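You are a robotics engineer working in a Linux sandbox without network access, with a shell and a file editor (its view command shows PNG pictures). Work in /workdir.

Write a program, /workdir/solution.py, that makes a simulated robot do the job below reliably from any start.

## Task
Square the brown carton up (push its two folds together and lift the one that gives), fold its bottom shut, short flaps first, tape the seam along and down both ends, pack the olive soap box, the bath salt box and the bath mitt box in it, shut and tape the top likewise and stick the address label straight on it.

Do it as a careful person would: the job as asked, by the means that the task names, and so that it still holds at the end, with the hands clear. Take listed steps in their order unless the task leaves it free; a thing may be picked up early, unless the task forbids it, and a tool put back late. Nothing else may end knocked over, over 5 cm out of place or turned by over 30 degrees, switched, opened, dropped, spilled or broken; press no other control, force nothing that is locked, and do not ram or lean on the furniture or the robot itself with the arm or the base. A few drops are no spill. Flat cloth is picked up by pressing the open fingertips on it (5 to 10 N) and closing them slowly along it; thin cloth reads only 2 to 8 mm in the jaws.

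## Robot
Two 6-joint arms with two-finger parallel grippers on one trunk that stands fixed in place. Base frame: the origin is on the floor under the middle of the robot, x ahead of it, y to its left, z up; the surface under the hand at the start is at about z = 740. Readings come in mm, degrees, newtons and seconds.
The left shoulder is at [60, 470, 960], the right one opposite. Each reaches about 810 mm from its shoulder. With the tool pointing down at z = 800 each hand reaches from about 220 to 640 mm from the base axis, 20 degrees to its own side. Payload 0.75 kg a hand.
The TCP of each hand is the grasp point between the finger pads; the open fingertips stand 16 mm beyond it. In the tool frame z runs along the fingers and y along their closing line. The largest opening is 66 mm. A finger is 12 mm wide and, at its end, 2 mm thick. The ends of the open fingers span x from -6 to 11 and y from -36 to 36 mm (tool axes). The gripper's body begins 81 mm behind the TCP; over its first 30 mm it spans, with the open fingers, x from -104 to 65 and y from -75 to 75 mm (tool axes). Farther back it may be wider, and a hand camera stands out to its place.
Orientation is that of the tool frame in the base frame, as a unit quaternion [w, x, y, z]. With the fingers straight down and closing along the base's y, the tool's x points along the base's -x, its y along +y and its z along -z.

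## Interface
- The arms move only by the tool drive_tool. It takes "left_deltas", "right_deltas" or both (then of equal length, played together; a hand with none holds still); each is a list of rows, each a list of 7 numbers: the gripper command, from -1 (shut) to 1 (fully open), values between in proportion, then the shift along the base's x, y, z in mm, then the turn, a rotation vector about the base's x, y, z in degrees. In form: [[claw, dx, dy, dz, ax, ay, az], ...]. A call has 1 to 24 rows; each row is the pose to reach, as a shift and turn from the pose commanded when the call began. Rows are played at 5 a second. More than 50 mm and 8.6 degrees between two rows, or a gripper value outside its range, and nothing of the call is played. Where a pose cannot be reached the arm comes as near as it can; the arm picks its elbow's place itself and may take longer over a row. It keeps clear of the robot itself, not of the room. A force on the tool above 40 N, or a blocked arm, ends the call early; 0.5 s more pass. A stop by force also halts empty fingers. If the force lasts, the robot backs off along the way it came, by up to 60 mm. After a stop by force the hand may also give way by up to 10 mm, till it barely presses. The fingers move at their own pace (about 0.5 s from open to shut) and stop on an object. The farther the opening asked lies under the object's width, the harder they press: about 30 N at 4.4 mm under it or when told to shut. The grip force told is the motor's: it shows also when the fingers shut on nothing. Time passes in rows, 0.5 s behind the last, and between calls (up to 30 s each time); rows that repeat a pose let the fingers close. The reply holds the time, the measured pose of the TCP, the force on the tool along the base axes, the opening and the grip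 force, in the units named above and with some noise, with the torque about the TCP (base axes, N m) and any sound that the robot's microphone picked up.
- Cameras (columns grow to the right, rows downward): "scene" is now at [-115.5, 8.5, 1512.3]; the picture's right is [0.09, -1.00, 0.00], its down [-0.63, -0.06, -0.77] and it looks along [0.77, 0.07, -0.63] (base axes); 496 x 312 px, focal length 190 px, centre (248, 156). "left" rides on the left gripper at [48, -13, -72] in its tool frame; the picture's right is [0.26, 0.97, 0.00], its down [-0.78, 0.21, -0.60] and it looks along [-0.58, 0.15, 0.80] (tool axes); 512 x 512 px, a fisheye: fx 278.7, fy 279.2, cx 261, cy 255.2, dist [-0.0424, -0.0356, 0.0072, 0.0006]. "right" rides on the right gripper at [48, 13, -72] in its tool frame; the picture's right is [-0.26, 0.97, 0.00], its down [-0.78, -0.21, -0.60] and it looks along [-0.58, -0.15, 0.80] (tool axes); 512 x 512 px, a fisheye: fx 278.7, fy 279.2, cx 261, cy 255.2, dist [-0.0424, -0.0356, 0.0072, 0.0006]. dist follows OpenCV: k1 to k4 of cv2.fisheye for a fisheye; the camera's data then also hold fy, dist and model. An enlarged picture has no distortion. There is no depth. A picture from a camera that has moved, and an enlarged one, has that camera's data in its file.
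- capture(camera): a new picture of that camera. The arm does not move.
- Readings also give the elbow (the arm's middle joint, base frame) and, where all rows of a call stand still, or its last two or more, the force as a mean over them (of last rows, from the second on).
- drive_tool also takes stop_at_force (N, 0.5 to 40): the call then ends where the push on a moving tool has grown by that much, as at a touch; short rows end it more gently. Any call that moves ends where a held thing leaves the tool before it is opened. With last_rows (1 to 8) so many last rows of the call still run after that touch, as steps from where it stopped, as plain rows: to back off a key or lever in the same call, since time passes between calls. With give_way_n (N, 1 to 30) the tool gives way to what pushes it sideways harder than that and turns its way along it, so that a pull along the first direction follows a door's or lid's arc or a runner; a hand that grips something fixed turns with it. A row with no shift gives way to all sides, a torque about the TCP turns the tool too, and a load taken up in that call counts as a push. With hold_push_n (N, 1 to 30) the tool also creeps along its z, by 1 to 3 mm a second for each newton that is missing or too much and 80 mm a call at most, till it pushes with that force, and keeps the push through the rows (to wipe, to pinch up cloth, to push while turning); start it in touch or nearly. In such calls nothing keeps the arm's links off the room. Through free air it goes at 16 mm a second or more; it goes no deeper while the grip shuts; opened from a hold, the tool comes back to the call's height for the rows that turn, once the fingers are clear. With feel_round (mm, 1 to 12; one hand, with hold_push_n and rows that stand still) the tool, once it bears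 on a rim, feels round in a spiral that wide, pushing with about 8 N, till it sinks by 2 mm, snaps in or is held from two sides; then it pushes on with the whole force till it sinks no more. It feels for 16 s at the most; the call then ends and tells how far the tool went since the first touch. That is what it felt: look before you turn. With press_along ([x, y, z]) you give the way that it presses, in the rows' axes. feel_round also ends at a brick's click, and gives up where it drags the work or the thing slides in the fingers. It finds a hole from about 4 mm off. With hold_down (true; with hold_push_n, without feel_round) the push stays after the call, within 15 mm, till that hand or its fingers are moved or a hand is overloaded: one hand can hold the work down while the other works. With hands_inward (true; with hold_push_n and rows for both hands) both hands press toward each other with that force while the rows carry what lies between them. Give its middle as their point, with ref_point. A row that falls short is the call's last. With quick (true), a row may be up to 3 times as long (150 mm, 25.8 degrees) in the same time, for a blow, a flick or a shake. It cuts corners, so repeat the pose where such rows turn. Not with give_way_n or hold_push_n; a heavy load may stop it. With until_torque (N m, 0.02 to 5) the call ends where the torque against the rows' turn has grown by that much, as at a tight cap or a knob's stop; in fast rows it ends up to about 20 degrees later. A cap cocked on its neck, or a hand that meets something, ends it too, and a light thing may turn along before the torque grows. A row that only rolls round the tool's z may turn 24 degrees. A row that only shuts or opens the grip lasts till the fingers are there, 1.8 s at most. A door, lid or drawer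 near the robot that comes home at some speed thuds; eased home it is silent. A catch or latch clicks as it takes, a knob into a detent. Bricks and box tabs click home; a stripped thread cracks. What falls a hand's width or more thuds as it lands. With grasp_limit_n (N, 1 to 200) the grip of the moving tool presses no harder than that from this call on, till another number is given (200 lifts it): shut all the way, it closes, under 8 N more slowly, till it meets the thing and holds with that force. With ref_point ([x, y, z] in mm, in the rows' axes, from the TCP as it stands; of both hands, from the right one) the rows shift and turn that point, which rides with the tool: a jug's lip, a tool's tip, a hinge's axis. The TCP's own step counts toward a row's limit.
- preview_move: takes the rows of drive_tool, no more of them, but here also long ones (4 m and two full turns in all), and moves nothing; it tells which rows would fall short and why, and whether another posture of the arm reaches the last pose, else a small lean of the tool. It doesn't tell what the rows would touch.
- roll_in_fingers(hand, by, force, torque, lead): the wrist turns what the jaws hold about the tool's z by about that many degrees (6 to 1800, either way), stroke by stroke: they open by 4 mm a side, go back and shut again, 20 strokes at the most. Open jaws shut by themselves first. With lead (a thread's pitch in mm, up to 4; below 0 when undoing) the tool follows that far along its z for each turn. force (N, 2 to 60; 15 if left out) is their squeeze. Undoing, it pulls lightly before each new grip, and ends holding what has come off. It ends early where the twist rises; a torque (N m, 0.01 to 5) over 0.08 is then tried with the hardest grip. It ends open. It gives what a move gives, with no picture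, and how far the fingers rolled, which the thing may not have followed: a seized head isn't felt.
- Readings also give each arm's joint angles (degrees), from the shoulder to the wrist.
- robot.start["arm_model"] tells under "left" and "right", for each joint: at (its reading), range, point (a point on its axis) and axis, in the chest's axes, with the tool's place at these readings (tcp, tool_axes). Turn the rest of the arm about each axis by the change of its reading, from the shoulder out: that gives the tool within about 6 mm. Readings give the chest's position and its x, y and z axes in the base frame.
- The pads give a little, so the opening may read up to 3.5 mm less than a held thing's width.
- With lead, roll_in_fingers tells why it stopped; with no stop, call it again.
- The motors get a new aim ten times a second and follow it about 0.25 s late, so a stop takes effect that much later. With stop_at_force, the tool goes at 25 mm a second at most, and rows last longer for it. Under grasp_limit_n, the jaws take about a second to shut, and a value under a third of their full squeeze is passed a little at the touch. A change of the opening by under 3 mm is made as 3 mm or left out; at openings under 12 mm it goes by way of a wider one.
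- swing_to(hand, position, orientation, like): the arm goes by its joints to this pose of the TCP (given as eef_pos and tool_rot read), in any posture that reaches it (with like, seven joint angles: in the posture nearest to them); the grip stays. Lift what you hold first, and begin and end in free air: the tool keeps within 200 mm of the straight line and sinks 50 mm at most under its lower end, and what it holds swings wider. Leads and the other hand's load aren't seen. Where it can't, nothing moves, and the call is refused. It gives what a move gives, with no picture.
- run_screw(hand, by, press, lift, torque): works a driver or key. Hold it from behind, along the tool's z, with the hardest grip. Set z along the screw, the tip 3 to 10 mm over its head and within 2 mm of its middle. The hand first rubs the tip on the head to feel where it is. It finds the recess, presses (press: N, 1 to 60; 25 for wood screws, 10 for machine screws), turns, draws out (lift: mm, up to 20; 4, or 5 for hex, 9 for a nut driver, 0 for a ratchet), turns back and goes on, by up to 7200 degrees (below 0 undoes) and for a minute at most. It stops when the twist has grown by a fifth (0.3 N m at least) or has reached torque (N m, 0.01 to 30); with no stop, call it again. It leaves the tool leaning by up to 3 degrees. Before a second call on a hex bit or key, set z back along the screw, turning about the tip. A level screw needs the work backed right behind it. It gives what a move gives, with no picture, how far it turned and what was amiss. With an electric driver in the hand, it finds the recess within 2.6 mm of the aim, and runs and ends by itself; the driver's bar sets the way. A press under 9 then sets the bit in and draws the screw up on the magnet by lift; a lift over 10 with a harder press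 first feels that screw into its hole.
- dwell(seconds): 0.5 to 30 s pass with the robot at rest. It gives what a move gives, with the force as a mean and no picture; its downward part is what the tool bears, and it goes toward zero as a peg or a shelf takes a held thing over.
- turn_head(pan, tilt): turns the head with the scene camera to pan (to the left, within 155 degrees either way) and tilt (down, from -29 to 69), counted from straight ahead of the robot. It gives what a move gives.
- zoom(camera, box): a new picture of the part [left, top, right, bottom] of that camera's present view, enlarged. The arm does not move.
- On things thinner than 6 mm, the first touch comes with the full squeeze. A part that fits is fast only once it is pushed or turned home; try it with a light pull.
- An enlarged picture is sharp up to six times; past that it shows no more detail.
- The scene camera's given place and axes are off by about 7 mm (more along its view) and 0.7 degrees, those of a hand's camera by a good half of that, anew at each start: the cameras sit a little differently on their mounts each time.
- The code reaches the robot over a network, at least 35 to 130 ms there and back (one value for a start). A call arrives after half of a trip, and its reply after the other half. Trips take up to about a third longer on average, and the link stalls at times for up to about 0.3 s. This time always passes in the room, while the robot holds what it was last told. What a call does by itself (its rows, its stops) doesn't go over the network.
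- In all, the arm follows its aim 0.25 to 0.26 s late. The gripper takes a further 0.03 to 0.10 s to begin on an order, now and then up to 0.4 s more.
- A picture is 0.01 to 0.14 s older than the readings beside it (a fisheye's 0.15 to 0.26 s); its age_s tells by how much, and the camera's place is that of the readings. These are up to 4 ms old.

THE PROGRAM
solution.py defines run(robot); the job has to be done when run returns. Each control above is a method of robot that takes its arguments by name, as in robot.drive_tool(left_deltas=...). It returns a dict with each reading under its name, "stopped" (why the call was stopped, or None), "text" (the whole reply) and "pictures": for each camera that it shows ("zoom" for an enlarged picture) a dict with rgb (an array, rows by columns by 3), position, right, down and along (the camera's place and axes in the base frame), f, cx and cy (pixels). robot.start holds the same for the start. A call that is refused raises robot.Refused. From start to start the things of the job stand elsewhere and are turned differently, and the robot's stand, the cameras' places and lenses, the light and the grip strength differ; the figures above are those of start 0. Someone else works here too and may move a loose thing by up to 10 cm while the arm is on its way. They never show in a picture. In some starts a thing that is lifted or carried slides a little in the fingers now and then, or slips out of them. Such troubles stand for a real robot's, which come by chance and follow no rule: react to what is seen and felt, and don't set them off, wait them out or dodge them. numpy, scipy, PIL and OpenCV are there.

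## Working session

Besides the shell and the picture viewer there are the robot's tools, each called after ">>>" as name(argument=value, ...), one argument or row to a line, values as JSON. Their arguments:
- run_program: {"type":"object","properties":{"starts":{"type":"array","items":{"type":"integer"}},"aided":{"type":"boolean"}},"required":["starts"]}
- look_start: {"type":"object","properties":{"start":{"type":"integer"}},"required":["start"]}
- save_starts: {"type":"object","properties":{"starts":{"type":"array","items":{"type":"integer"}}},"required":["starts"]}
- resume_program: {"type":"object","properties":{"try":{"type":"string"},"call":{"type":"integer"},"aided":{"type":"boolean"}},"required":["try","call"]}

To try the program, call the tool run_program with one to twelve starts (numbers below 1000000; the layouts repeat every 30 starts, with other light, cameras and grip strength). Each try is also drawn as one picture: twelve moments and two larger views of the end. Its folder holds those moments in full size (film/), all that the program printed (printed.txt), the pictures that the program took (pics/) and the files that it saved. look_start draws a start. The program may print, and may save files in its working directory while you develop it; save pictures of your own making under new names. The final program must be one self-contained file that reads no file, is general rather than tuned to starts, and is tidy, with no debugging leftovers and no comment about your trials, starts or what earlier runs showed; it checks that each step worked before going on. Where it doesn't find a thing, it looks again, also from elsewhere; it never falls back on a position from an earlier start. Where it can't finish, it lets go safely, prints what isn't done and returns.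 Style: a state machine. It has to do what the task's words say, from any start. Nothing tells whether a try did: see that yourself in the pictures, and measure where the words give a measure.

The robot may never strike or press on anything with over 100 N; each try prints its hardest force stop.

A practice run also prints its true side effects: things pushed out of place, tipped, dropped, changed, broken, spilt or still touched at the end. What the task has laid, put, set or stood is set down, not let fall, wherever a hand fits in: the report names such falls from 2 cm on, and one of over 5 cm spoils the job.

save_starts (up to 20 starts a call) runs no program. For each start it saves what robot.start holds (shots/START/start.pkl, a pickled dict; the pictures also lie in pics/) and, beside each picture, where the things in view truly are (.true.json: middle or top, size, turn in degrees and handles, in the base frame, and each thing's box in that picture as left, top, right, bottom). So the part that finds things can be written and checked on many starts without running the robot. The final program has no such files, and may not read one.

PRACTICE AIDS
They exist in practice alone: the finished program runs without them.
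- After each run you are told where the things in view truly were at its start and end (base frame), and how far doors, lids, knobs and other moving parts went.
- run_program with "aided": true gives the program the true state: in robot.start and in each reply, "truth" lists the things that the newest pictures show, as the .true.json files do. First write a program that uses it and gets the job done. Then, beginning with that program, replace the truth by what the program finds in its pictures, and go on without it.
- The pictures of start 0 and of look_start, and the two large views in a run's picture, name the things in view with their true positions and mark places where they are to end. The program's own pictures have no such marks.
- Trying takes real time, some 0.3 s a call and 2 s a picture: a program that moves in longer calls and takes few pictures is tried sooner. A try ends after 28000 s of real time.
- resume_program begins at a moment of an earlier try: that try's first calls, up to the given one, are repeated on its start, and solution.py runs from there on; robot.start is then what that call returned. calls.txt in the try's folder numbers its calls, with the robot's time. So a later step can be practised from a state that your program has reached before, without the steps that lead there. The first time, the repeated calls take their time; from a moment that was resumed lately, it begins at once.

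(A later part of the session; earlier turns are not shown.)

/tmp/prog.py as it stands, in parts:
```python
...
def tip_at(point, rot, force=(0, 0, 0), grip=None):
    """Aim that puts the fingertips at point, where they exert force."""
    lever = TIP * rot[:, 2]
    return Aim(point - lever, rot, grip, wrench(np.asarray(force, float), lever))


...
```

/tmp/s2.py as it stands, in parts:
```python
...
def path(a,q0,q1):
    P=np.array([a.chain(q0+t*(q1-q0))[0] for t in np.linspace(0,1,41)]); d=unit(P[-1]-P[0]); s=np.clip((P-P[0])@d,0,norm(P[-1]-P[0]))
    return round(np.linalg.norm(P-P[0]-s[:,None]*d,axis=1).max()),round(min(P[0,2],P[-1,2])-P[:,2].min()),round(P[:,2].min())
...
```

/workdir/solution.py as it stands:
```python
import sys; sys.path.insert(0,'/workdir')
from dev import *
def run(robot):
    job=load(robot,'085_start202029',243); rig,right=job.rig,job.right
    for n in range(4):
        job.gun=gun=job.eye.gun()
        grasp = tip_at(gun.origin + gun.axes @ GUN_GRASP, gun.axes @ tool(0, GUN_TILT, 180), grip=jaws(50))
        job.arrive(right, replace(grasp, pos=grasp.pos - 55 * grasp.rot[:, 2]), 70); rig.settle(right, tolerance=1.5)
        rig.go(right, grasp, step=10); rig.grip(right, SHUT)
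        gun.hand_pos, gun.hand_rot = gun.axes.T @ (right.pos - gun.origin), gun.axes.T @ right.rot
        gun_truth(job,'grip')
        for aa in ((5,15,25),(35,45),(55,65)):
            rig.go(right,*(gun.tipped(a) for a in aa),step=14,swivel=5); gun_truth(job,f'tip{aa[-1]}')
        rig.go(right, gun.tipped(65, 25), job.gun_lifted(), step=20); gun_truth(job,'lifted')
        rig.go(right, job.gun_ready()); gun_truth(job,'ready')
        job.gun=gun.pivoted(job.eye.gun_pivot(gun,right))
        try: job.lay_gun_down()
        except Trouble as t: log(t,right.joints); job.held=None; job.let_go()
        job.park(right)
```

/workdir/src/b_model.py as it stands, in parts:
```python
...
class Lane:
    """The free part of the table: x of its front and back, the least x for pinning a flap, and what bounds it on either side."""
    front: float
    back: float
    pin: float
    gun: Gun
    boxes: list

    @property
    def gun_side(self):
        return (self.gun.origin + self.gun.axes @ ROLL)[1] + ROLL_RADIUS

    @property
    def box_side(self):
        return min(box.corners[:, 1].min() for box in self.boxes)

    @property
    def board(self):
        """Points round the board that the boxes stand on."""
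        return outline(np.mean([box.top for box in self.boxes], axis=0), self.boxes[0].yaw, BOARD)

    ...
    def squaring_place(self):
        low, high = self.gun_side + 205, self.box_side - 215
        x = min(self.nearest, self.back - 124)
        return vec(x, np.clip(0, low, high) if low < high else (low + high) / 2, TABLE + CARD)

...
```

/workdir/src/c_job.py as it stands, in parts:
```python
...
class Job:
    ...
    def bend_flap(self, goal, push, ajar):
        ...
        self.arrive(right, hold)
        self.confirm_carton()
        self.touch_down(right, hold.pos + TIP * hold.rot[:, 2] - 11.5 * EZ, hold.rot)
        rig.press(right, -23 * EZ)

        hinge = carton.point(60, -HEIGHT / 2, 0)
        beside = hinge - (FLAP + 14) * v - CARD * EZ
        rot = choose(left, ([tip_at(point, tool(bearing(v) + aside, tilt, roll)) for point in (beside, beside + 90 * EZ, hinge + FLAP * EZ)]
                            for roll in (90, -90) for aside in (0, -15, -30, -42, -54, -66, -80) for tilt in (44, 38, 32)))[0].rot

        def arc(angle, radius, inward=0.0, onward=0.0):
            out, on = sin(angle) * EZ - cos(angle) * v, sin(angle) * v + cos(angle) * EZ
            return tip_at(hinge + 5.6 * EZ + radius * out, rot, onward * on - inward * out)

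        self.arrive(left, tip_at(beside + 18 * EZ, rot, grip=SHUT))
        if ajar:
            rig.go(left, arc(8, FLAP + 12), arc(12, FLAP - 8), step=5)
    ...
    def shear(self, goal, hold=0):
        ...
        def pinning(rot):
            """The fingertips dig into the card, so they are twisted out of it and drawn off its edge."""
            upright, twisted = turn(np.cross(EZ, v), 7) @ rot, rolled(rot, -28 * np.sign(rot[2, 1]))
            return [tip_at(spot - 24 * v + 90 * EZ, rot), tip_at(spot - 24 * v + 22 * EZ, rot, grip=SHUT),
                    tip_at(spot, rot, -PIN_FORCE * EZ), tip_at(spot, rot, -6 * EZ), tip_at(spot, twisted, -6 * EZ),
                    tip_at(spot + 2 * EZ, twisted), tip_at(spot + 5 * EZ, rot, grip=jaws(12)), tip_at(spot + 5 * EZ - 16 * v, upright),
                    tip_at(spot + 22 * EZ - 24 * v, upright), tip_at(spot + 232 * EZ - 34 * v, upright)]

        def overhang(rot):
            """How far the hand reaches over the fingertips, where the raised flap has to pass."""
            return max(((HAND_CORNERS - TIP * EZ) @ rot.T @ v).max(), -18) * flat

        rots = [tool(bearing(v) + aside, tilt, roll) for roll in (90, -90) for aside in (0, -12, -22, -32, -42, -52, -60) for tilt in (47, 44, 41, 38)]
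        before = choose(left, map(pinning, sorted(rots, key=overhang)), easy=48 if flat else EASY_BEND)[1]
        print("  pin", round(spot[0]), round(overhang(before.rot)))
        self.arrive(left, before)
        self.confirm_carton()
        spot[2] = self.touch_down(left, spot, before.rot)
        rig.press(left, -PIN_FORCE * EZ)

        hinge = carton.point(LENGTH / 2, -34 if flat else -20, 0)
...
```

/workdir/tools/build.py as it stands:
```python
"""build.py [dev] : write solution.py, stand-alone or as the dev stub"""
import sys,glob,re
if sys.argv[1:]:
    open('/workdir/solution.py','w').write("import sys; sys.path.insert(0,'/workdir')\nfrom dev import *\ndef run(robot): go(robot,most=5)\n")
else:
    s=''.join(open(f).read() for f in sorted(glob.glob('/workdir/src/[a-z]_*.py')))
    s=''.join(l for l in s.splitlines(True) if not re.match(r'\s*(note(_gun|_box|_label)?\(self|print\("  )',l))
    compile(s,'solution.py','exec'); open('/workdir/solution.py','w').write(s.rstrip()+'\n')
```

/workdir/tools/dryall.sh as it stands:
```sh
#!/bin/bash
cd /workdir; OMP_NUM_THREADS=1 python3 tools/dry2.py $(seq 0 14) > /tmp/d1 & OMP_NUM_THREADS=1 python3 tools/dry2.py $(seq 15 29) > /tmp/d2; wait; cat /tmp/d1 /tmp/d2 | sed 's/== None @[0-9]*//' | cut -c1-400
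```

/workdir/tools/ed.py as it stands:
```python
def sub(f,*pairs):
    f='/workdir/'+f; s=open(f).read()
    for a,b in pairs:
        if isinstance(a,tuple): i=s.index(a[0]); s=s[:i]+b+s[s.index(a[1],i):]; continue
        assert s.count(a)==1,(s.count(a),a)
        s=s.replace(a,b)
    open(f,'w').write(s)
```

```bash
cd /workdir && python3 - <<'E'
import sys; sys.path.insert(0,'tools')
from ed import sub
sub('src/b_model.py',("""    gun: Gun
    boxes: list

""","""    gun: Gun
    boxes: list

    def __post_init__(self):
        \"\"\"Where the leaflet leaves too little room, the carton may nudge it back, by 25 mm at most.\"\"\"
        self.back = float(np.clip(self.pin + 218, self.back, self.back + 25))

"""))
sub('src/c_job.py',("for aside in (0, -15, -30, -42, -54, -66, -80) for tilt","for aside in (0, -15, -30, -42, -54, -66) for tilt"),
("tip_at(spot - 24 * v + 22 * EZ, rot, grip=SHUT),","tip_at(spot - 18 * v + 26 * EZ, rot, grip=SHUT),"),
("tip_at(spot + 22 * EZ - 24 * v, upright)","tip_at(spot + 26 * EZ - 22 * v, upright)"))
E
for s in 0 1 2 3; do SEED=$s OFF=1 P="  pin" python3 tools/dry2.py 5 & done; wait;  P="  pin" python3 tools/dry2.py 5
```

```text
5 == recover @80  slide_flat C>leaf-26;  slide_flat C>leaf-26;  raise_flap C>leaf-26;  raise_flap C>leaf-26; pin 344 3;  open_carton C>leaf-26;  make_room C>leaf-21;  make_room C>leaf-21;  square: the work is out of the left arm's reach;  square C>leaf-21;
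5 == None @396  slide_flat C>leaf-26;  slide_flat C>leaf-26;  raise_flap C>leaf-26;  raise_flap C>leaf-26; pin 344 -8;  open_carton C>leaf-26;  make_room C>leaf-21;  make_room C>leaf-21; pin 338 0;  square C>leaf-21;  turn_over Sl>leaf3;  tape_first_end G>leaf2;
5 == None @396  slide_flat C>leaf-9;  slide_flat C>leaf-9;  raise_flap C>leaf-9;  raise_flap C>leaf-9; pin 326 -2;  open_carton C>leaf-9;  make_room C>leaf-9;  make_room C>leaf-9; pin 326 0;  square C>leaf-9;  turn_over Sl>leaf3;  tape_first_end G>leaf2;
5 == None @396  slide_flat C>leaf-26;  slide_flat C>leaf-26;  raise_flap C>leaf-26;  raise_flap C>leaf-26; pin 344 -8;  open_carton C>leaf-26;  make_room C>leaf-21;  make_room C>leaf-21; pin 338 0;  square C>leaf-21;  turn_over Sl>leaf3;  tape_first_end G>leaf2;
5 == None @396  slide_flat C>leaf-21;  slide_flat C>leaf-21;  raise_flap C>leaf-21;  raise_flap C>leaf-21; pin 338 -8;  open_carton C>leaf-21;  make_room C>leaf-21;  make_room C>leaf-21; pin 338 0;  square C>leaf-21;  turn_over Sl>leaf3;  tape_first_end G>leaf2;
```

```bash
cd /workdir && python3 - <<'E'
import sys; sys.path.insert(0,'tools')
from ed import sub
sub('src/b_model.py',("x = min(self.nearest, self.back - 124)","x = min(self.nearest, self.back - 119)"))
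sub('src/c_job.py',("for tilt in (47, 44, 41, 38)]","for tilt in (47, 44, 41, 38, 35)]"))
E
for s in 0 1 2 3 4 5; do SEED=$s OFF=1 P="  pin" python3 tools/dry2.py 5 | sed 's/[a-z_]* C>leaf-[0-9]*;//g' & done; wait; OFF=1 tools/dryall.sh 2>&1 | cut -c1-220 | grep -v "None @[0-9]* *$"
```

```text
5 == None @396         pin 338 -8;       pin 343 0;    turn_over Sl>leaf3;  tape_first_end G>leaf2;
5 == None @396         pin 344 -8;       pin 343 0;    turn_over Sl>leaf3;  tape_first_end G>leaf2;
5 == None @396         pin 326 -2;       pin 331 0;    turn_over Sl>leaf3;  tape_first_end G>leaf2;
5 == None @396         pin 326 -2;       pin 331 0;    turn_over Sl>leaf3;  tape_first_end G>leaf2;
5 == None @396         pin 344 -8;       pin 343 0;    turn_over Sl>leaf3;  tape_first_end G>leaf2;
5 == None @396         pin 344 3;       pin 343 0;    turn_over Sl>leaf3;  tape_first_end G>leaf2;
0 
1   hand_over r>long7;
2 
3 
4 
5   slide_flat C>leaf-26;  slide_flat C>leaf-26;  raise_flap C>leaf-26;  raise_flap C>leaf-26;  open_carton C>leaf-26;  make_room C>leaf-25;  make_room C>leaf-25;  square C>leaf-25;  turn_over Sl>leaf3;  tape_first_end G
6   take_gun gap1;  return_gun gap1;  take_gun gap1;  return_gun gap1;
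7   take_gun r>carton4;  return_gun r>carton5;
8   take_gun G>feed4;  return_gun G>feed4;  take_gun G>feed4;  return_gun G>feed4;
9 
10   raise_flap r>table6;
11   open_carton r>gun5;
12   turn_over l>mitt4;
13 
14 
15 
16 
17   hand_over r>long7;
18   turn_over r>gun3;
19 
20 
21   hand_over r>long5;  tape_last_end r54;  turn_over r>gun3;
22   raise_flap r>table6;
23 
24   fold_short_flaps r>long5;  fold_near_flap Srh>C(19@13)0;  tape_last_end r54;  fold_short_flaps r>long3;
25 
26   hand_over r>long5;
27   fold_short_flaps r>long5;  fold_near_flap Srh>C(19@13)0;  tape_last_end r54;  fold_short_flaps r>long3;
28 
29 
```

```bash
cd /workdir && python3 tools/build.py dev && cat solution.py
```

```text
import sys; sys.path.insert(0,'/workdir')
from dev import *
def run(robot): go(robot,most=5)
```

>>> run_program(
  starts=[35,809200,202029,595219,892814,191805,221746,456407,767178,761149],
  aided=true,
)

```text
start 35: the program ran to its end; ended at 1132 s after 681 calls; force stops 0; side effects: none; picture: runs/093_start35/film.png
truly, at the start (base frame, mm): brown carton middle [410.0, 78.0, 742.0], turned -97.0 degrees; olive soap box middle [419.0, 434.0, 776.0], turned 142.0 degrees; brown carton inside top [368.0, 83.0, 813.0], turned -97.0 degrees; bath salt box middle [339.0, 397.0, 781.0], turned 142.0 degrees; bath mitt box middle [319.0, 314.0, 779.0], turned 142.0 degrees; address label middle [405.0, -412.0, 815.0], turned -83.0 degrees; brown carton back bottom flap middle [310.0, -51.0, 751.0], turned to 0.0 degrees (shut 90.0, open 0.0); brown carton back wall middle [394.0, -61.0, 751.0], turned to 178.0 degrees (shut 90.0, open 0.0); brown carton front bottom flap middle [327.0, 88.0, 742.0], turned to 0.0 degrees (shut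 90.0, open 0.0); brown carton back top flap middle [477.0, -71.0, 751.0], turned to 0.0 degrees (shut 90.0, open 0.0); brown carton left bottom flap middle [334.0, 117.0, 748.0], turned to 0.0 degrees (shut 90.0, open 0.0); brown carton left wall middle [413.0, 108.0, 748.0], turned to 2.0 degrees (shut 90.0, open 0.0); brown carton front top flap middle [493.0, 68.0, 742.0], turned to 0.0 degrees (shut 90.0, open 0.0); brown carton left top flap middle [493.0, 98.0, 748.0], turned to 0.0 degrees (shut 90.0, open 0.0); red tape gun middle [424.0, -241.0, 769.0], turned 3.0 degrees; carton leaflet middle [638.0, 124.0, 873.0], turned -90.0 degrees
truly, at the end (base frame, mm): brown carton middle [328.0, -40.0, 790.0], turned 152.0 degrees; olive soap box middle [359.0, 15.0, 771.0], turned 63.0 degrees; brown carton inside top [362.0, 24.0, 748.0], turned 152.0 degrees; bath salt box middle [407.0, -19.0, 780.0], turned 65.0 degrees; bath mitt box middle [314.0, 41.0, 778.0], turned 67.0 degrees; address label middle [362.0, -19.0, 840.0], turned -117.0 degrees
truly, parts that move: brown carton back bottom flap turns from 90 (shut) to 0 (open) degrees: 0 at the start, -100.3 to 90.3 on the way, 90 at the end; brown carton back wall turns from 90 (shut) to 0 (open) degrees: 178 at the start, 45 to 178 on the way, 90.4 at the end; brown carton front bottom flap turns from 90 (shut) to 0 (open) degrees: 0 at the start, -1.5 to 90.7 on the way, 90 at the end; brown carton back top flap turns from 90 (shut) to 0 (open) degrees: 0 at the start, -1.6 to 90.3 on the way, 90.3 at the end; brown carton left bottom flap turns from 90 (shut) to 0 (open) degrees: 0 at the start, 0 to 123.1 on the way, 89.7 at the end; brown carton left wall turns from 90 (shut) to 0 (open)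 degrees: 2 at the start, 2 to 135 on the way, 89.6 at the end; brown carton front top flap turns from 90 (shut) to 0 (open) degrees: 0 at the start, -2.2 to 90.8 on the way, 90.3 at the end; brown carton left top flap turns from 90 (shut) to 0 (open) degrees: 0 at the start, -2 to 107.1 on the way, 90 at the end

start 809200: the program ran to its end; ended at 1394 s after 861 calls; force stops 1, the hardest at 44 N; side effects: none; picture: runs/093_start809200/film.png
truly, at the start (base frame, mm): brown carton middle [433.0, 193.0, 742.0], turned -76.0 degrees; olive soap box middle [400.0, 567.0, 776.0], turned -103.0 degrees; brown carton inside top [392.0, 183.0, 813.0], turned -76.0 degrees; bath salt box middle [467.0, 511.0, 781.0], turned -103.0 degrees; bath mitt box middle [551.0, 527.0, 779.0], turned -103.0 degrees; address label middle [432.0, -325.0, 815.0], turned -81.0 degrees; brown carton back bottom flap middle [385.0, 37.0, 751.0], turned to 0.0 degrees (shut 90.0, open 0.0); brown carton front bottom flap middle [352.0, 173.0, 742.0], turned to 0.0 degrees (shut 90.0, open 0.0); brown carton left bottom flap middle [348.0, 203.0, 748.0], turned to 0.0 degrees (shut 90.0, open 0.0); brown carton back wall middle [467.0, 57.0, 751.0], turned to 178.0 degrees (shut 90.0, open 0.0); gift board middle [471.0, 530.0, 744.0], turned -103.0 degrees; brown carton left wall middle [426.0, 222.0, 748.0], turned to 2.0 degrees (shut 90.0, open 0.0); red tape gun middle [425.0, -163.0, 769.0], turned -2.0 degrees; brown carton back top flap middle [548.0, 77.0, 751.0], turned to 0.0 degrees (shut 90.0, open 0.0); brown carton left top flap middle [504.0, 241.0, 748.0], turned to 0.0 degrees (shut 90.0, open 0.0); label feeder middle [470.0, -319.0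, 777.0], turned -81.0 degrees
truly, at the end (base frame, mm): brown carton middle [329.0, -46.0, 790.0], turned 152.0 degrees; olive soap box middle [357.0, 5.0, 771.0], turned 62.0 degrees; brown carton inside top [363.0, 17.0, 748.0], turned 152.0 degrees; bath salt box middle [407.0, -29.0, 780.0], turned 65.0 degrees; bath mitt box middle [317.0, 37.0, 778.0], turned 63.0 degrees; address label middle [357.0, -23.0, 840.0], turned -119.0 degrees; gift board middle [471.0, 530.0, 744.0], turned -103.0 degrees
truly, parts that move: brown carton back bottom flap turns from 90 (shut) to 0 (open) degrees: 0 at the start, -76.7 to 90.3 on the way, 90 at the end; brown carton front bottom flap turns from 90 (shut) to 0 (open) degrees: 0 at the start, -0.1 to 91 on the way, 90 at the end; brown carton left bottom flap turns from 90 (shut) to 0 (open) degrees: 0 at the start, 0 to 121.9 on the way, 89.7 at the end; brown carton back wall turns from 90 (shut) to 0 (open) degrees: 178 at the start, 45 to 178 on the way, 90.2 at the end; brown carton left wall turns from 90 (shut) to 0 (open) degrees: 2 at the start, 2 to 135 on the way, 89.8 at the end; brown carton back top flap turns from 90 (shut) to 0 (open) degrees: 0 at the start, -0.9 to 90.4 on the way, 90.3 at the end; brown carton left top flap turns from 90 (shut) to 0 (open) degrees: 0 at the start, -2.3 to 107 on the way, 89.9 at the end; brown carton front top flap turns from 90 (shut) to 0 (open) degrees: 0 at the start, -1.8 to 90.8 on the way, 90.1 at the end

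start 202029: the program ran to its end; ended at 1401 s after 861 calls; force stops 0; side effects: none; picture: runs/093_start202029/film.png
truly, at the start (base frame, mm): brown carton middle [454.0, -33.0, 742.0], turned -72.0 degrees; olive soap box middle [493.0, 191.0, 776.0], turned -11.0 degrees; brown carton inside top [414.0, -46.0, 813.0], turned -72.0 degrees; bath salt box middle [547.0, 260.0, 781.0], turned -11.0 degrees; bath mitt box middle [527.0, 343.0, 779.0], turned -11.0 degrees; address label middle [462.0, -558.0, 815.0], turned -67.0 degrees; brown carton back bottom flap middle [417.0, -192.0, 751.0], turned to 0.0 degrees (shut 90.0, open 0.0); brown carton left bottom flap middle [369.0, -29.0, 748.0], turned to 0.0 degrees (shut 90.0, open 0.0); brown carton front bottom flap middle [374.0, -59.0, 742.0], turned to 0.0 degrees (shut 90.0, open 0.0); brown carton left wall middle [445.0, -5.0, 748.0], turned to 2.0 degrees (shut 90.0, open 0.0); brown carton back wall middle [497.0, -167.0, 751.0], turned to 178.0 degrees (shut 90.0, open 0.0); brown carton left top flap middle [521.0, 20.0, 748.0], turned to 0.0 degrees (shut 90.0, open 0.0); red tape gun middle [433.0, -337.0, 769.0], turned -14.0 degrees; gift board middle [527.0, 264.0, 744.0], turned -11.0 degrees; brown carton front top flap middle [534.0, -8.0, 742.0], turned to 0.0 degrees (shut 90.0, open 0.0); brown carton back top flap middle [577.0, -141.0, 751.0], turned to 0.0 degrees (shut 90.0, open 0.0)
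truly, at the end (base frame, mm): brown carton middle [324.0, -50.0, 790.0], turned 152.0 degrees; olive soap box middle [348.0, 1.0, 771.0], turned -118.0 degrees; brown carton inside top [358.0, 13.0, 748.0], turned 152.0 degrees; bath salt box middle [396.0, -32.0, 780.0], turned -119.0 degrees; bath mitt box middle [310.0, 32.0, 778.0], turned -117.0 degrees; address label middle [359.0, -30.0, 840.0], turned -119.0 degrees; label feeder middle [497.0, -543.0, 777.0], turned -67.0 degrees
truly, parts that move: brown carton back bottom flap turns from 90 (shut) to 0 (open) degrees: 0 at the start, -81.3 to 90.4 on the way, 90 at the end; brown carton left bottom flap turns from 90 (shut) to 0 (open) degrees: 0 at the start, 0 to 121.1 on the way, 89.7 at the end; brown carton front bottom flap turns from 90 (shut) to 0 (open) degrees: 0 at the start, -1.5 to 90.7 on the way, 90 at the end; brown carton left wall turns from 90 (shut) to 0 (open) degrees: 2 at the start, 2 to 135 on the way, 89.5 at the end; brown carton back wall turns from 90 (shut) to 0 (open) degrees: 178 at the start, 45 to 178 on the way, 90.5 at the end; brown carton left top flap turns from 90 (shut) to 0 (open) degrees: 0 at the start, -2.1 to 106.4 on the way, 90 at the end; brown carton front top flap turns from 90 (shut) to 0 (open) degrees: 0 at the start, -1.6 to 90.7 on the way, 90.3 at the end; brown carton back top flap turns from 90 (shut) to 0 (open) degrees: 0 at the start, -6.1 to 90.4 on the way, 90.3 at the end

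start 595219: the program ran to its end; ended at 1006 s after 638 calls; force stops 0; side effects: none; picture: runs/093_start595219/film.png
truly, at the start (base frame, mm): brown carton middle [433.0, 194.0, 742.0], turned -85.0 degrees; olive soap box middle [508.0, 499.0, 776.0], turned 121.0 degrees; brown carton inside top [392.0, 190.0, 813.0], turned -85.0 degrees; bath salt box middle [420.0, 493.0, 781.0], turned 121.0 degrees; bath mitt box middle [371.0, 423.0, 779.0], turned 121.0 degrees; address label middle [473.0, -387.0, 815.0], turned -96.0 degrees; brown carton back bottom flap middle [362.0, 47.0, 751.0], turned to 0.0 degrees (shut 90.0, open 0.0); brown carton back wall middle [446.0, 54.0, 751.0], turned to 178.0 degrees (shut 90.0, open 0.0); brown carton front bottom flap middle [350.0, 186.0, 742.0], turned to 0.0 degrees (shut 90.0, open 0.0); brown carton left bottom flap middle [351.0, 217.0, 748.0], turned to 0.0 degrees (shut 90.0, open 0.0); brown carton left wall middle [431.0, 224.0, 748.0], turned to 2.0 degrees (shut 90.0, open 0.0); brown carton back top flap middle [529.0, 61.0, 751.0], turned to 0.0 degrees (shut 90.0, open 0.0); gift board middle [430.0, 476.0, 744.0], turned 121.0 degrees; brown carton left top flap middle [510.0, 230.0, 748.0], turned to 0.0 degrees (shut 90.0, open 0.0); red tape gun middle [464.0, -230.0, 769.0], turned 2.0 degrees
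truly, at the end (base frame, mm): brown carton middle [322.0, -41.0, 790.0], turned 152.0 degrees; olive soap box middle [352.0, 13.0, 771.0], turned 63.0 degrees; brown carton inside top [356.0, 22.0, 748.0], turned 152.0 degrees; bath salt box middle [403.0, -24.0, 780.0], turned 62.0 degrees; bath mitt box middle [307.0, 43.0, 778.0], turned 62.0 degrees; address label middle [356.0, -21.0, 840.0], turned -118.0 degrees; gift board middle [430.0, 476.0, 744.0], turned 121.0 degrees
truly, parts that move: brown carton back bottom flap turns from 90 (shut) to 0 (open) degrees: 0 at the start, -79.7 to 90.4 on the way, 90 at the end; brown carton back wall turns from 90 (shut) to 0 (open) degrees: 178 at the start, 45 to 178 on the way, 90.3 at the end; brown carton front bottom flap turns from 90 (shut) to 0 (open) degrees: 0 at the start, -1.5 to 90.8 on the way, 90 at the end; brown carton left bottom flap turns from 90 (shut) to 0 (open) degrees: 0 at the start, 0 to 120.6 on the way, 89.7 at the end; brown carton left wall turns from 90 (shut) to 0 (open) degrees: 2 at the start, 2 to 135 on the way, 89.7 at the end; brown carton back top flap turns from 90 (shut) to 0 (open) degrees: 0 at the start, -1.3 to 90.3 on the way, 90.3 at the end; brown carton left top flap turns from 90 (shut) to 0 (open) degrees: 0 at the start, -1.5 to 108.1 on the way, 90 at the end; brown carton front top flap turns from 90 (shut) to 0 (open) degrees: 0 at the start, -1.6 to 90.7 on the way, 90.3 at the end

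start 892814: the program ran to its end; ended at 983 s after 612 calls; force stops 0; side effects: none; picture: runs/093_start892814/film.png
truly, at the start (base frame, mm): brown carton middle [399.0, 88.0, 742.0], turned -86.0 degrees; olive soap box middle [389.0, 418.0, 776.0], turned -180.0 degrees; brown carton inside top [357.0, 85.0, 813.0], turned -86.0 degrees; bath salt box middle [349.0, 340.0, 781.0], turned -180.0 degrees; bath mitt box middle [384.0, 262.0, 779.0], turned -180.0 degrees; address label middle [406.0, -430.0, 815.0], turned -78.0 degrees; brown carton back bottom flap middle [325.0, -57.0, 751.0], turned to 0.0 degrees (shut 90.0, open 0.0); brown carton back wall middle [409.0, -51.0, 751.0], turned to 178.0 degrees (shut 90.0, open 0.0); brown carton front bottom flap middle [316.0, 82.0, 742.0], turned to 0.0 degrees (shut 90.0, open 0.0); brown carton left bottom flap middle [317.0, 113.0, 748.0], turned to 0.0 degrees (shut 90.0, open 0.0); brown carton back top flap middle [493.0, -45.0, 751.0], turned to 0.0 degrees (shut 90.0, open 0.0); brown carton left wall middle [397.0, 118.0, 748.0], turned to 2.0 degrees (shut 90.0, open 0.0); brown carton front top flap middle [483.0, 94.0, 742.0], turned to 0.0 degrees (shut 90.0, open 0.0); brown carton left top flap middle [477.0, 124.0, 748.0], turned to 0.0 degrees (shut 90.0, open 0.0); red tape gun middle [426.0, -241.0, 769.0], turned 10.0 degrees; gift board middle [369.0, 340.0, 744.0], turned -180.0 degrees
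truly, at the end (base frame, mm): brown carton middle [325.0, -43.0, 790.0], turned 152.0 degrees; olive soap box middle [350.0, 10.0, 771.0], turned 62.0 degrees; brown carton inside top [360.0, 21.0, 748.0], turned 152.0 degrees; bath salt box middle [403.0, -28.0, 780.0], turned 62.0 degrees; bath mitt box middle [310.0, 39.0, 778.0], turned 62.0 degrees; address label middle [352.0, -22.0, 840.0], turned -120.0 degrees; label feeder middle [443.0, -421.0, 777.0], turned -78.0 degrees
truly, parts that move: brown carton back bottom flap turns from 90 (shut) to 0 (open) degrees: 0 at the start, -82.2 to 90.3 on the way, 90 at the end; brown carton back wall turns from 90 (shut) to 0 (open) degrees: 178 at the start, 45 to 178 on the way, 91.2 at the end; brown carton front bottom flap turns from 90 (shut) to 0 (open) degrees: 0 at the start, -0.8 to 90.8 on the way, 90 at the end; brown carton left bottom flap turns from 90 (shut) to 0 (open) degrees: 0 at the start, 0 to 123.7 on the way, 89.7 at the end; brown carton back top flap turns from 90 (shut) to 0 (open) degrees: 0 at the start, -1 to 90.4 on the way, 90.3 at the end; brown carton left wall turns from 90 (shut) to 0 (open) degrees: 2 at the start, 2 to 135 on the way, 88.8 at the end; brown carton front top flap turns from 90 (shut) to 0 (open) degrees: 0 at the start, -1.6 to 90.7 on the way, 90.3 at the end; brown carton left top flap turns from 90 (shut) to 0 (open) degrees: 0 at the start, -2.4 to 107.5 on the way, 90 at the end

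start 191805: the program ran to its end; ended at 1103 s after 689 calls; force stops 0; side effects: none; picture: runs/093_start191805/film.png
truly, at the start (base frame, mm): brown carton middle [393.0, 48.0, 742.0], turned -119.0 degrees; olive soap box middle [317.0, 273.0, 776.0], turned -29.0 degrees; brown carton inside top [356.0, 69.0, 813.0], turned -119.0 degrees; bath salt box middle [390.0, 322.0, 781.0], turned -29.0 degrees; bath mitt box middle [398.0, 407.0, 779.0], turned -29.0 degrees; address label middle [373.0, -499.0, 815.0], turned -74.0 degrees; brown carton back bottom flap middle [251.0, -32.0, 751.0], turned to 0.0 degrees (shut 90.0, open 0.0); brown carton back wall middle [324.0, -74.0, 751.0], turned to 178.0 degrees (shut 90.0, open 0.0); gift board middle [373.0, 331.0, 744.0], turned -29.0 degrees; brown carton back top flap middle [397.0, -115.0, 751.0], turned to 0.0 degrees (shut 90.0, open 0.0); brown carton front bottom flap middle [320.0, 89.0, 742.0], turned to 0.0 degrees (shut 90.0, open 0.0); brown carton left bottom flap middle [338.0, 114.0, 748.0], turned to 0.0 degrees (shut 90.0, open 0.0); brown carton left wall middle [408.0, 74.0, 748.0], turned to 2.0 degrees (shut 90.0, open 0.0); brown carton front top flap middle [466.0, 7.0, 742.0], turned to 0.0 degrees (shut 90.0, open 0.0); brown carton left top flap middle [477.0, 35.0, 748.0], turned to 0.0 degrees (shut 90.0, open 0.0); red tape gun middle [432.0, -284.0, 769.0], turned -8.0 degrees
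truly, at the end (base frame, mm): brown carton middle [329.0, -41.0, 790.0], turned 152.0 degrees; olive soap box middle [356.0, 12.0, 771.0], turned -116.0 degrees; brown carton inside top [363.0, 23.0, 748.0], turned 152.0 degrees; bath salt box middle [409.0, -24.0, 780.0], turned -117.0 degrees; bath mitt box middle [313.0, 40.0, 778.0], turned -116.0 degrees; address label middle [362.0, -19.0, 840.0], turned -119.0 degrees; label feeder middle [410.0, -488.0, 777.0], turned -74.0 degrees
truly, parts that move: brown carton back bottom flap turns from 90 (shut) to 0 (open) degrees: 0 at the start, -103.6 to 90.3 on the way, 90 at the end; brown carton back wall turns from 90 (shut) to 0 (open) degrees: 178 at the start, 45 to 178 on the way, 91.2 at the end; brown carton back top flap turns from 90 (shut) to 0 (open) degrees: 0 at the start, -3.7 to 90.3 on the way, 90.3 at the end; brown carton front bottom flap turns from 90 (shut) to 0 (open) degrees: 0 at the start, -1.5 to 90.5 on the way, 90 at the end; brown carton left bottom flap turns from 90 (shut) to 0 (open) degrees: 0 at the start, 0 to 122.6 on the way, 89.7 at the end; brown carton left wall turns from 90 (shut) to 0 (open) degrees: 2 at the start, 2 to 135 on the way, 88.8 at the end; brown carton front top flap turns from 90 (shut) to 0 (open) degrees: 0 at the start, -0.9 to 90.8 on the way, 90.3 at the end; brown carton left top flap turns from 90 (shut) to 0 (open) degrees: 0 at the start, -2.6 to 107.4 on the way, 90 at the end

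start 221746: the program ran to its end; ended at 591 s after 352 calls; force stops 0; side effects: none; picture: runs/093_start221746/film.png
truly, at the start (base frame, mm): brown carton middle [400.0, 15.0, 742.0], turned -64.0 degrees; olive soap box middle [431.0, 401.0, 776.0], turned -169.0 degrees; brown carton inside top [362.0, -4.0, 813.0], turned -64.0 degrees; bath salt box middle [407.0, 317.0, 781.0], turned -169.0 degrees; bath mitt box middle [457.0, 247.0, 779.0], turned -169.0 degrees; address label middle [439.0, -510.0, 815.0], turned -118.0 degrees; brown carton back bottom flap middle [387.0, -148.0, 751.0], turned to 0.0 degrees (shut 90.0, open 0.0); brown carton front bottom flap middle [325.0, -23.0, 742.0], turned to 0.0 degrees (shut 90.0, open 0.0); brown carton left bottom flap middle [315.0, 6.0, 748.0], turned to 0.0 degrees (shut 90.0, open 0.0); brown carton back wall middle [462.0, -111.0, 751.0], turned to 178.0 degrees (shut 90.0, open 0.0); brown carton left wall middle [387.0, 42.0, 748.0], turned to 2.0 degrees (shut 90.0, open 0.0); brown carton back top flap middle [537.0, -74.0, 751.0], turned to 0.0 degrees (shut 90.0, open 0.0); brown carton front top flap middle [475.0, 52.0, 742.0], turned to 0.0 degrees (shut 90.0, open 0.0); brown carton left top flap middle [459.0, 77.0, 748.0], turned to 0.0 degrees (shut 90.0, open 0.0); red tape gun middle [441.0, -326.0, 769.0], turned -11.0 degrees; gift board middle [427.0, 320.0, 744.0], turned -169.0 degrees
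truly, at the end (base frame, mm): brown carton middle [313.0, -62.0, 859.0], turned -29.0 degrees; olive soap box middle [431.0, 401.0, 776.0], turned -169.0 degrees; brown carton inside top [348.0, 1.0, 901.0], turned -29.0 degrees; bath salt box middle [407.0, 317.0, 781.0], turned -169.0 degrees; bath mitt box middle [457.0, 247.0, 779.0], turned -169.0 degrees; address label middle [439.0, -510.0, 815.0], turned -118.0 degrees; label feeder middle [473.0, -528.0, 777.0], turned -118.0 degrees
truly, parts that move: brown carton back bottom flap turns from 90 (shut) to 0 (open) degrees: 0 at the start, -83 to 90.3 on the way, 52.3 at the end; brown carton front bottom flap turns from 90 (shut) to 0 (open) degrees: 0 at the start, -1.5 to 90.7 on the way, 52.5 at the end; brown carton left bottom flap turns from 90 (shut) to 0 (open) degrees: 0 at the start, 0 to 120.9 on the way, 87.8 at the end; brown carton back wall turns from 90 (shut) to 0 (open) degrees: 178 at the start, 45 to 178 on the way, 91.2 at the end; brown carton left wall turns from 90 (shut) to 0 (open) degrees: 2 at the start, 2 to 135 on the way, 88.8 at the end; brown carton back top flap turns from 90 (shut) to 0 (open) degrees: 0 at the start, 0 to 2.5 on the way, 1.1 at the end; brown carton front top flap turns from 90 (shut) to 0 (open) degrees: 0 at the start, -1.4 to 1.2 on the way, 0.4 at the end; brown carton left top flap turns from 90 (shut) to 0 (open) degrees: 0 at the start, 0 to 0 on the way, 0 at the end

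start 456407: the program ran to its end; ended at 1010 s after 614 calls; force stops 0; side effects: none; picture: runs/093_start456407/film.png
truly, at the start (base frame, mm): brown carton middle [486.0, 79.0, 742.0], turned -92.0 degrees; olive soap box middle [650.0, 329.0, 776.0], turned 40.0 degrees; brown carton inside top [444.0, 80.0, 813.0], turned -92.0 degrees; bath salt box middle [630.0, 415.0, 781.0], turned 40.0 degrees; bath mitt box middle [553.0, 452.0, 779.0], turned 40.0 degrees; address label middle [466.0, -434.0, 815.0], turned -78.0 degrees; brown carton back bottom flap middle [398.0, -58.0, 751.0], turned to 0.0 degrees (shut 90.0, open 0.0); brown carton front bottom flap middle [402.0, 81.0, 742.0], turned to 0.0 degrees (shut 90.0, open 0.0); brown carton back wall middle [481.0, -61.0, 751.0], turned to 178.0 degrees (shut 90.0, open 0.0); brown carton left bottom flap middle [407.0, 111.0, 748.0], turned to 0.0 degrees (shut 90.0, open 0.0); brown carton left wall middle [487.0, 109.0, 748.0], turned to 2.0 degrees (shut 90.0, open 0.0); red tape gun middle [496.0, -234.0, 769.0], turned -4.0 degrees; brown carton back top flap middle [565.0, -64.0, 751.0], turned to 0.0 degrees (shut 90.0, open 0.0); brown carton front top flap middle [569.0, 76.0, 742.0], turned to 0.0 degrees (shut 90.0, open 0.0); brown carton left top flap middle [566.0, 107.0, 748.0], turned to 0.0 degrees (shut 90.0, open 0.0)
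truly, at the end (base frame, mm): brown carton middle [351.0, -52.0, 790.0], turned 151.0 degrees; brown carton inside top [386.0, 10.0, 748.0], turned 151.0 degrees; bath mitt box middle [334.0, 26.0, 778.0], turned -118.0 degrees; address label middle [361.0, -17.0, 840.0], turned -119.0 degrees
truly, parts that move: brown carton back bottom flap turns from 90 (shut) to 0 (open) degrees: 0 at the start, -81.1 to 90.3 on the way, 90 at the end; brown carton front bottom flap turns from 90 (shut) to 0 (open) degrees: 0 at the start, -1.5 to 90.7 on the way, 90 at the end; brown carton back wall turns from 90 (shut) to 0 (open) degrees: 178 at the start, 45 to 178 on the way, 90.7 at the end; brown carton left bottom flap turns from 90 (shut) to 0 (open) degrees: 0 at the start, 0 to 122.5 on the way, 89.7 at the end; brown carton left wall turns from 90 (shut) to 0 (open) degrees: 2 at the start, 2 to 135 on the way, 89.3 at the end; brown carton back top flap turns from 90 (shut) to 0 (open) degrees: 0 at the start, -1 to 90.4 on the way, 90.3 at the end; brown carton front top flap turns from 90 (shut) to 0 (open) degrees: 0 at the start, -1.5 to 90.6 on the way, 90.3 at the end; brown carton left top flap turns from 90 (shut) to 0 (open) degrees: 0 at the start, 0 to 107.2 on the way, 89.9 at the end

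start 767178: the program ran to its end; ended at 1038 s after 621 calls; force stops 0; side effects: none; picture: runs/093_start767178/film.png
truly, at the start (base frame, mm): brown carton middle [450.0, 112.0, 742.0], turned -83.0 degrees; olive soap box middle [532.0, 284.0, 776.0], turned 5.0 degrees; brown carton inside top [408.0, 107.0, 813.0], turned -83.0 degrees; bath salt box middle [566.0, 365.0, 781.0], turned 5.0 degrees; bath mitt box middle [525.0, 440.0, 779.0], turned 5.0 degrees; address label middle [424.0, -397.0, 815.0], turned -62.0 degrees; brown carton back bottom flap middle [385.0, -37.0, 751.0], turned to 0.0 degrees (shut 90.0, open 0.0); brown carton back wall middle [468.0, -27.0, 751.0], turned to 178.0 degrees (shut 90.0, open 0.0); brown carton front bottom flap middle [367.0, 102.0, 742.0], turned to 0.0 degrees (shut 90.0, open 0.0); brown carton left bottom flap middle [367.0, 132.0, 748.0], turned to 0.0 degrees (shut 90.0, open 0.0); brown carton left wall middle [446.0, 142.0, 748.0], turned to 2.0 degrees (shut 90.0, open 0.0); brown carton back top flap middle [551.0, -16.0, 751.0], turned to 0.0 degrees (shut 90.0, open 0.0); red tape gun middle [464.0, -197.0, 769.0], turned -2.0 degrees; brown carton front top flap middle [533.0, 123.0, 742.0], turned to 0.0 degrees (shut 90.0, open 0.0); brown carton left top flap middle [526.0, 152.0, 748.0], turned to 0.0 degrees (shut 90.0, open 0.0); gift board middle [546.0, 363.0, 744.0], turned 5.0 degrees
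truly, at the end (base frame, mm): brown carton middle [318.0, -43.0, 790.0], turned 152.0 degrees; olive soap box middle [344.0, 9.0, 771.0], turned -117.0 degrees; brown carton inside top [352.0, 21.0, 748.0], turned 152.0 degrees; bath salt box middle [400.0, -29.0, 780.0], turned -119.0 degrees; bath mitt box middle [305.0, 41.0, 778.0], turned -119.0 degrees; address label middle [351.0, -21.0, 840.0], turned -119.0 degrees
truly, parts that move: brown carton back bottom flap turns from 90 (shut) to 0 (open) degrees: 0 at the start, -102.6 to 90.4 on the way, 90 at the end; brown carton back wall turns from 90 (shut) to 0 (open) degrees: 178 at the start, 45 to 178 on the way, 90.5 at the end; brown carton front bottom flap turns from 90 (shut) to 0 (open) degrees: 0 at the start, -1.4 to 90.6 on the way, 90 at the end; brown carton left bottom flap turns from 90 (shut) to 0 (open) degrees: 0 at the start, 0 to 123.7 on the way, 89.7 at the end; brown carton left wall turns from 90 (shut) to 0 (open) degrees: 2 at the start, 2 to 135 on the way, 89.5 at the end; brown carton back top flap turns from 90 (shut) to 0 (open) degrees: 0 at the start, -0.9 to 90.3 on the way, 90.3 at the end; brown carton front top flap turns from 90 (shut) to 0 (open) degrees: 0 at the start, -1.5 to 90.8 on the way, 90.3 at the end; brown carton left top flap turns from 90 (shut) to 0 (open) degrees: 0 at the start, -3 to 108.6 on the way, 90 at the end

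start 761149: the program ran to its end; ended at 994 s after 613 calls; force stops 0; side effects: none; picture: runs/093_start761149/film.png
truly, at the start (base frame, mm): brown carton middle [433.0, 194.0, 742.0], turned -85.0 degrees; olive soap box middle [507.0, 499.0, 776.0], turned 121.0 degrees; brown carton inside top [391.0, 190.0, 813.0], turned -85.0 degrees; bath salt box middle [420.0, 493.0, 781.0], turned 121.0 degrees; bath mitt box middle [371.0, 423.0, 779.0], turned 121.0 degrees; address label middle [473.0, -387.0, 815.0], turned -96.0 degrees; brown carton back bottom flap middle [362.0, 47.0, 751.0], turned to 0.0 degrees (shut 90.0, open 0.0); brown carton back wall middle [446.0, 54.0, 751.0], turned to 178.0 degrees (shut 90.0, open 0.0); brown carton back top flap middle [529.0, 62.0, 751.0], turned to 0.0 degrees (shut 90.0, open 0.0); brown carton front bottom flap middle [350.0, 186.0, 742.0], turned to 0.0 degrees (shut 90.0, open 0.0); brown carton left bottom flap middle [351.0, 217.0, 748.0], turned to 0.0 degrees (shut 90.0, open 0.0); gift board middle [430.0, 476.0, 744.0], turned 121.0 degrees; brown carton left wall middle [431.0, 224.0, 748.0], turned to 2.0 degrees (shut 90.0, open 0.0); red tape gun middle [464.0, -229.0, 769.0], turned 3.0 degrees; brown carton front top flap middle [517.0, 201.0, 742.0], turned to 0.0 degrees (shut 90.0, open 0.0); brown carton left top flap middle [510.0, 231.0, 748.0], turned to 0.0 degrees (shut 90.0, open 0.0)
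truly, at the end (base frame, mm): brown carton middle [322.0, -45.0, 790.0], turned 152.0 degrees; olive soap box middle [349.0, 10.0, 771.0], turned 62.0 degrees; brown carton inside top [356.0, 19.0, 748.0], turned 152.0 degrees; bath salt box middle [400.0, -26.0, 780.0], turned 63.0 degrees; bath mitt box middle [305.0, 40.0, 778.0], turned 63.0 degrees; address label middle [353.0, -25.0, 840.0], turned -120.0 degrees; gift board middle [430.0, 476.0, 744.0], turned 121.0 degrees
truly, parts that move: brown carton back bottom flap turns from 90 (shut) to 0 (open) degrees: 0 at the start, -83.5 to 90.4 on the way, 90 at the end; brown carton back wall turns from 90 (shut) to 0 (open) degrees: 178 at the start, 45 to 178 on the way, 90.9 at the end; brown carton back top flap turns from 90 (shut) to 0 (open) degrees: 0 at the start, -1.5 to 90.3 on the way, 90.3 at the end; brown carton front bottom flap turns from 90 (shut) to 0 (open) degrees: 0 at the start, -1.6 to 90.7 on the way, 90 at the end; brown carton left bottom flap turns from 90 (shut) to 0 (open) degrees: 0 at the start, 0 to 123.4 on the way, 89.7 at the end; brown carton left wall turns from 90 (shut) to 0 (open) degrees: 2 at the start, 2 to 135 on the way, 89.1 at the end; brown carton front top flap turns from 90 (shut) to 0 (open) degrees: 0 at the start, -1.7 to 90.7 on the way, 90.3 at the end; brown carton left top flap turns from 90 (shut) to 0 (open) degrees: 0 at the start, -1.4 to 107.2 on the way, 89.9 at the end
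```

```bash
cd /workdir && cat tools/over.sh && tools/over.sh 093
```

```text
#!/bin/bash
# over.sh RUN : troubles and repeated states of each start
cd /workdir; for d in runs/$1_start*; do echo "--- $d"; awk '/^== /{st=$2 $3} /^!!/{print st, $0}' $d/log.txt | cut -c1-${W:-190}
grep -E "^== " $d/log.txt | awk '{print $2}' | sort | uniq -c | awk '{n=1} $2~/^(fold_|hand_over|take_gun|hold_|tape_|cut_|return_|check_tape|raise_flap$|make_room|slide_flat)/{n=2} $2~/_box/{n=3} $2=="place_carton"{n=6} $2~/^(spread|raise_flap_f)/{n=0} $1>n && $2!~/^(tape_|cut_|return_|hold_)/{printf "%s×%s ", $2,$1}'; grep -E "askew|far wall" $d/log.txt | cut -c1-60 | tr '\n' ' '; echo; done
--- runs/093_start191805
check_tape×3 raise_flap_further×1 take_gun×3   askew -0.875 
--- runs/093_start202029
give_up@855 !! Not done: tape the bottom
check_tape×5 review_taping×3 take_gun×5   askew -0.22085428889712944 
--- runs/093_start221746
take_gun@226 !! take gun: the tape gun has slipped in the jaws
take_gun@251 !! take gun: the tape gun has slipped in the jaws
take_gun@276 !! take gun: the tape gun has slipped in the jaws
take_gun@301 !! take gun: the tape gun has slipped in the jaws
take_gun@328 !! take gun: the tape gun has slipped in the jaws
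give_up@351 !! Not done: tape the bottom, pack the olive soap box, pack the bath salt box, pack the bath mitt box, fold the top shut, tape the top, stick the label on
recover×5 review_taping×5 take_gun×5 
--- runs/093_start35
raise_flap_further×1 slide_flat×4   askew 1.25 
--- runs/093_start456407
  askew -0.15499999999998693 
--- runs/093_start595219
slide_flat×3   askew 0.25 
--- runs/093_start761149
  askew -2.25 
--- runs/093_start767178
raise_flap_further×1   askew -0.875 
--- runs/093_start809200
give_up@853 !! Not done: tape the top
check_tape×5 raise_flap_further×1 review_taping×3 take_gun×5   askew -1.6508975836183168 
--- runs/093_start892814
  askew -0.75 
```

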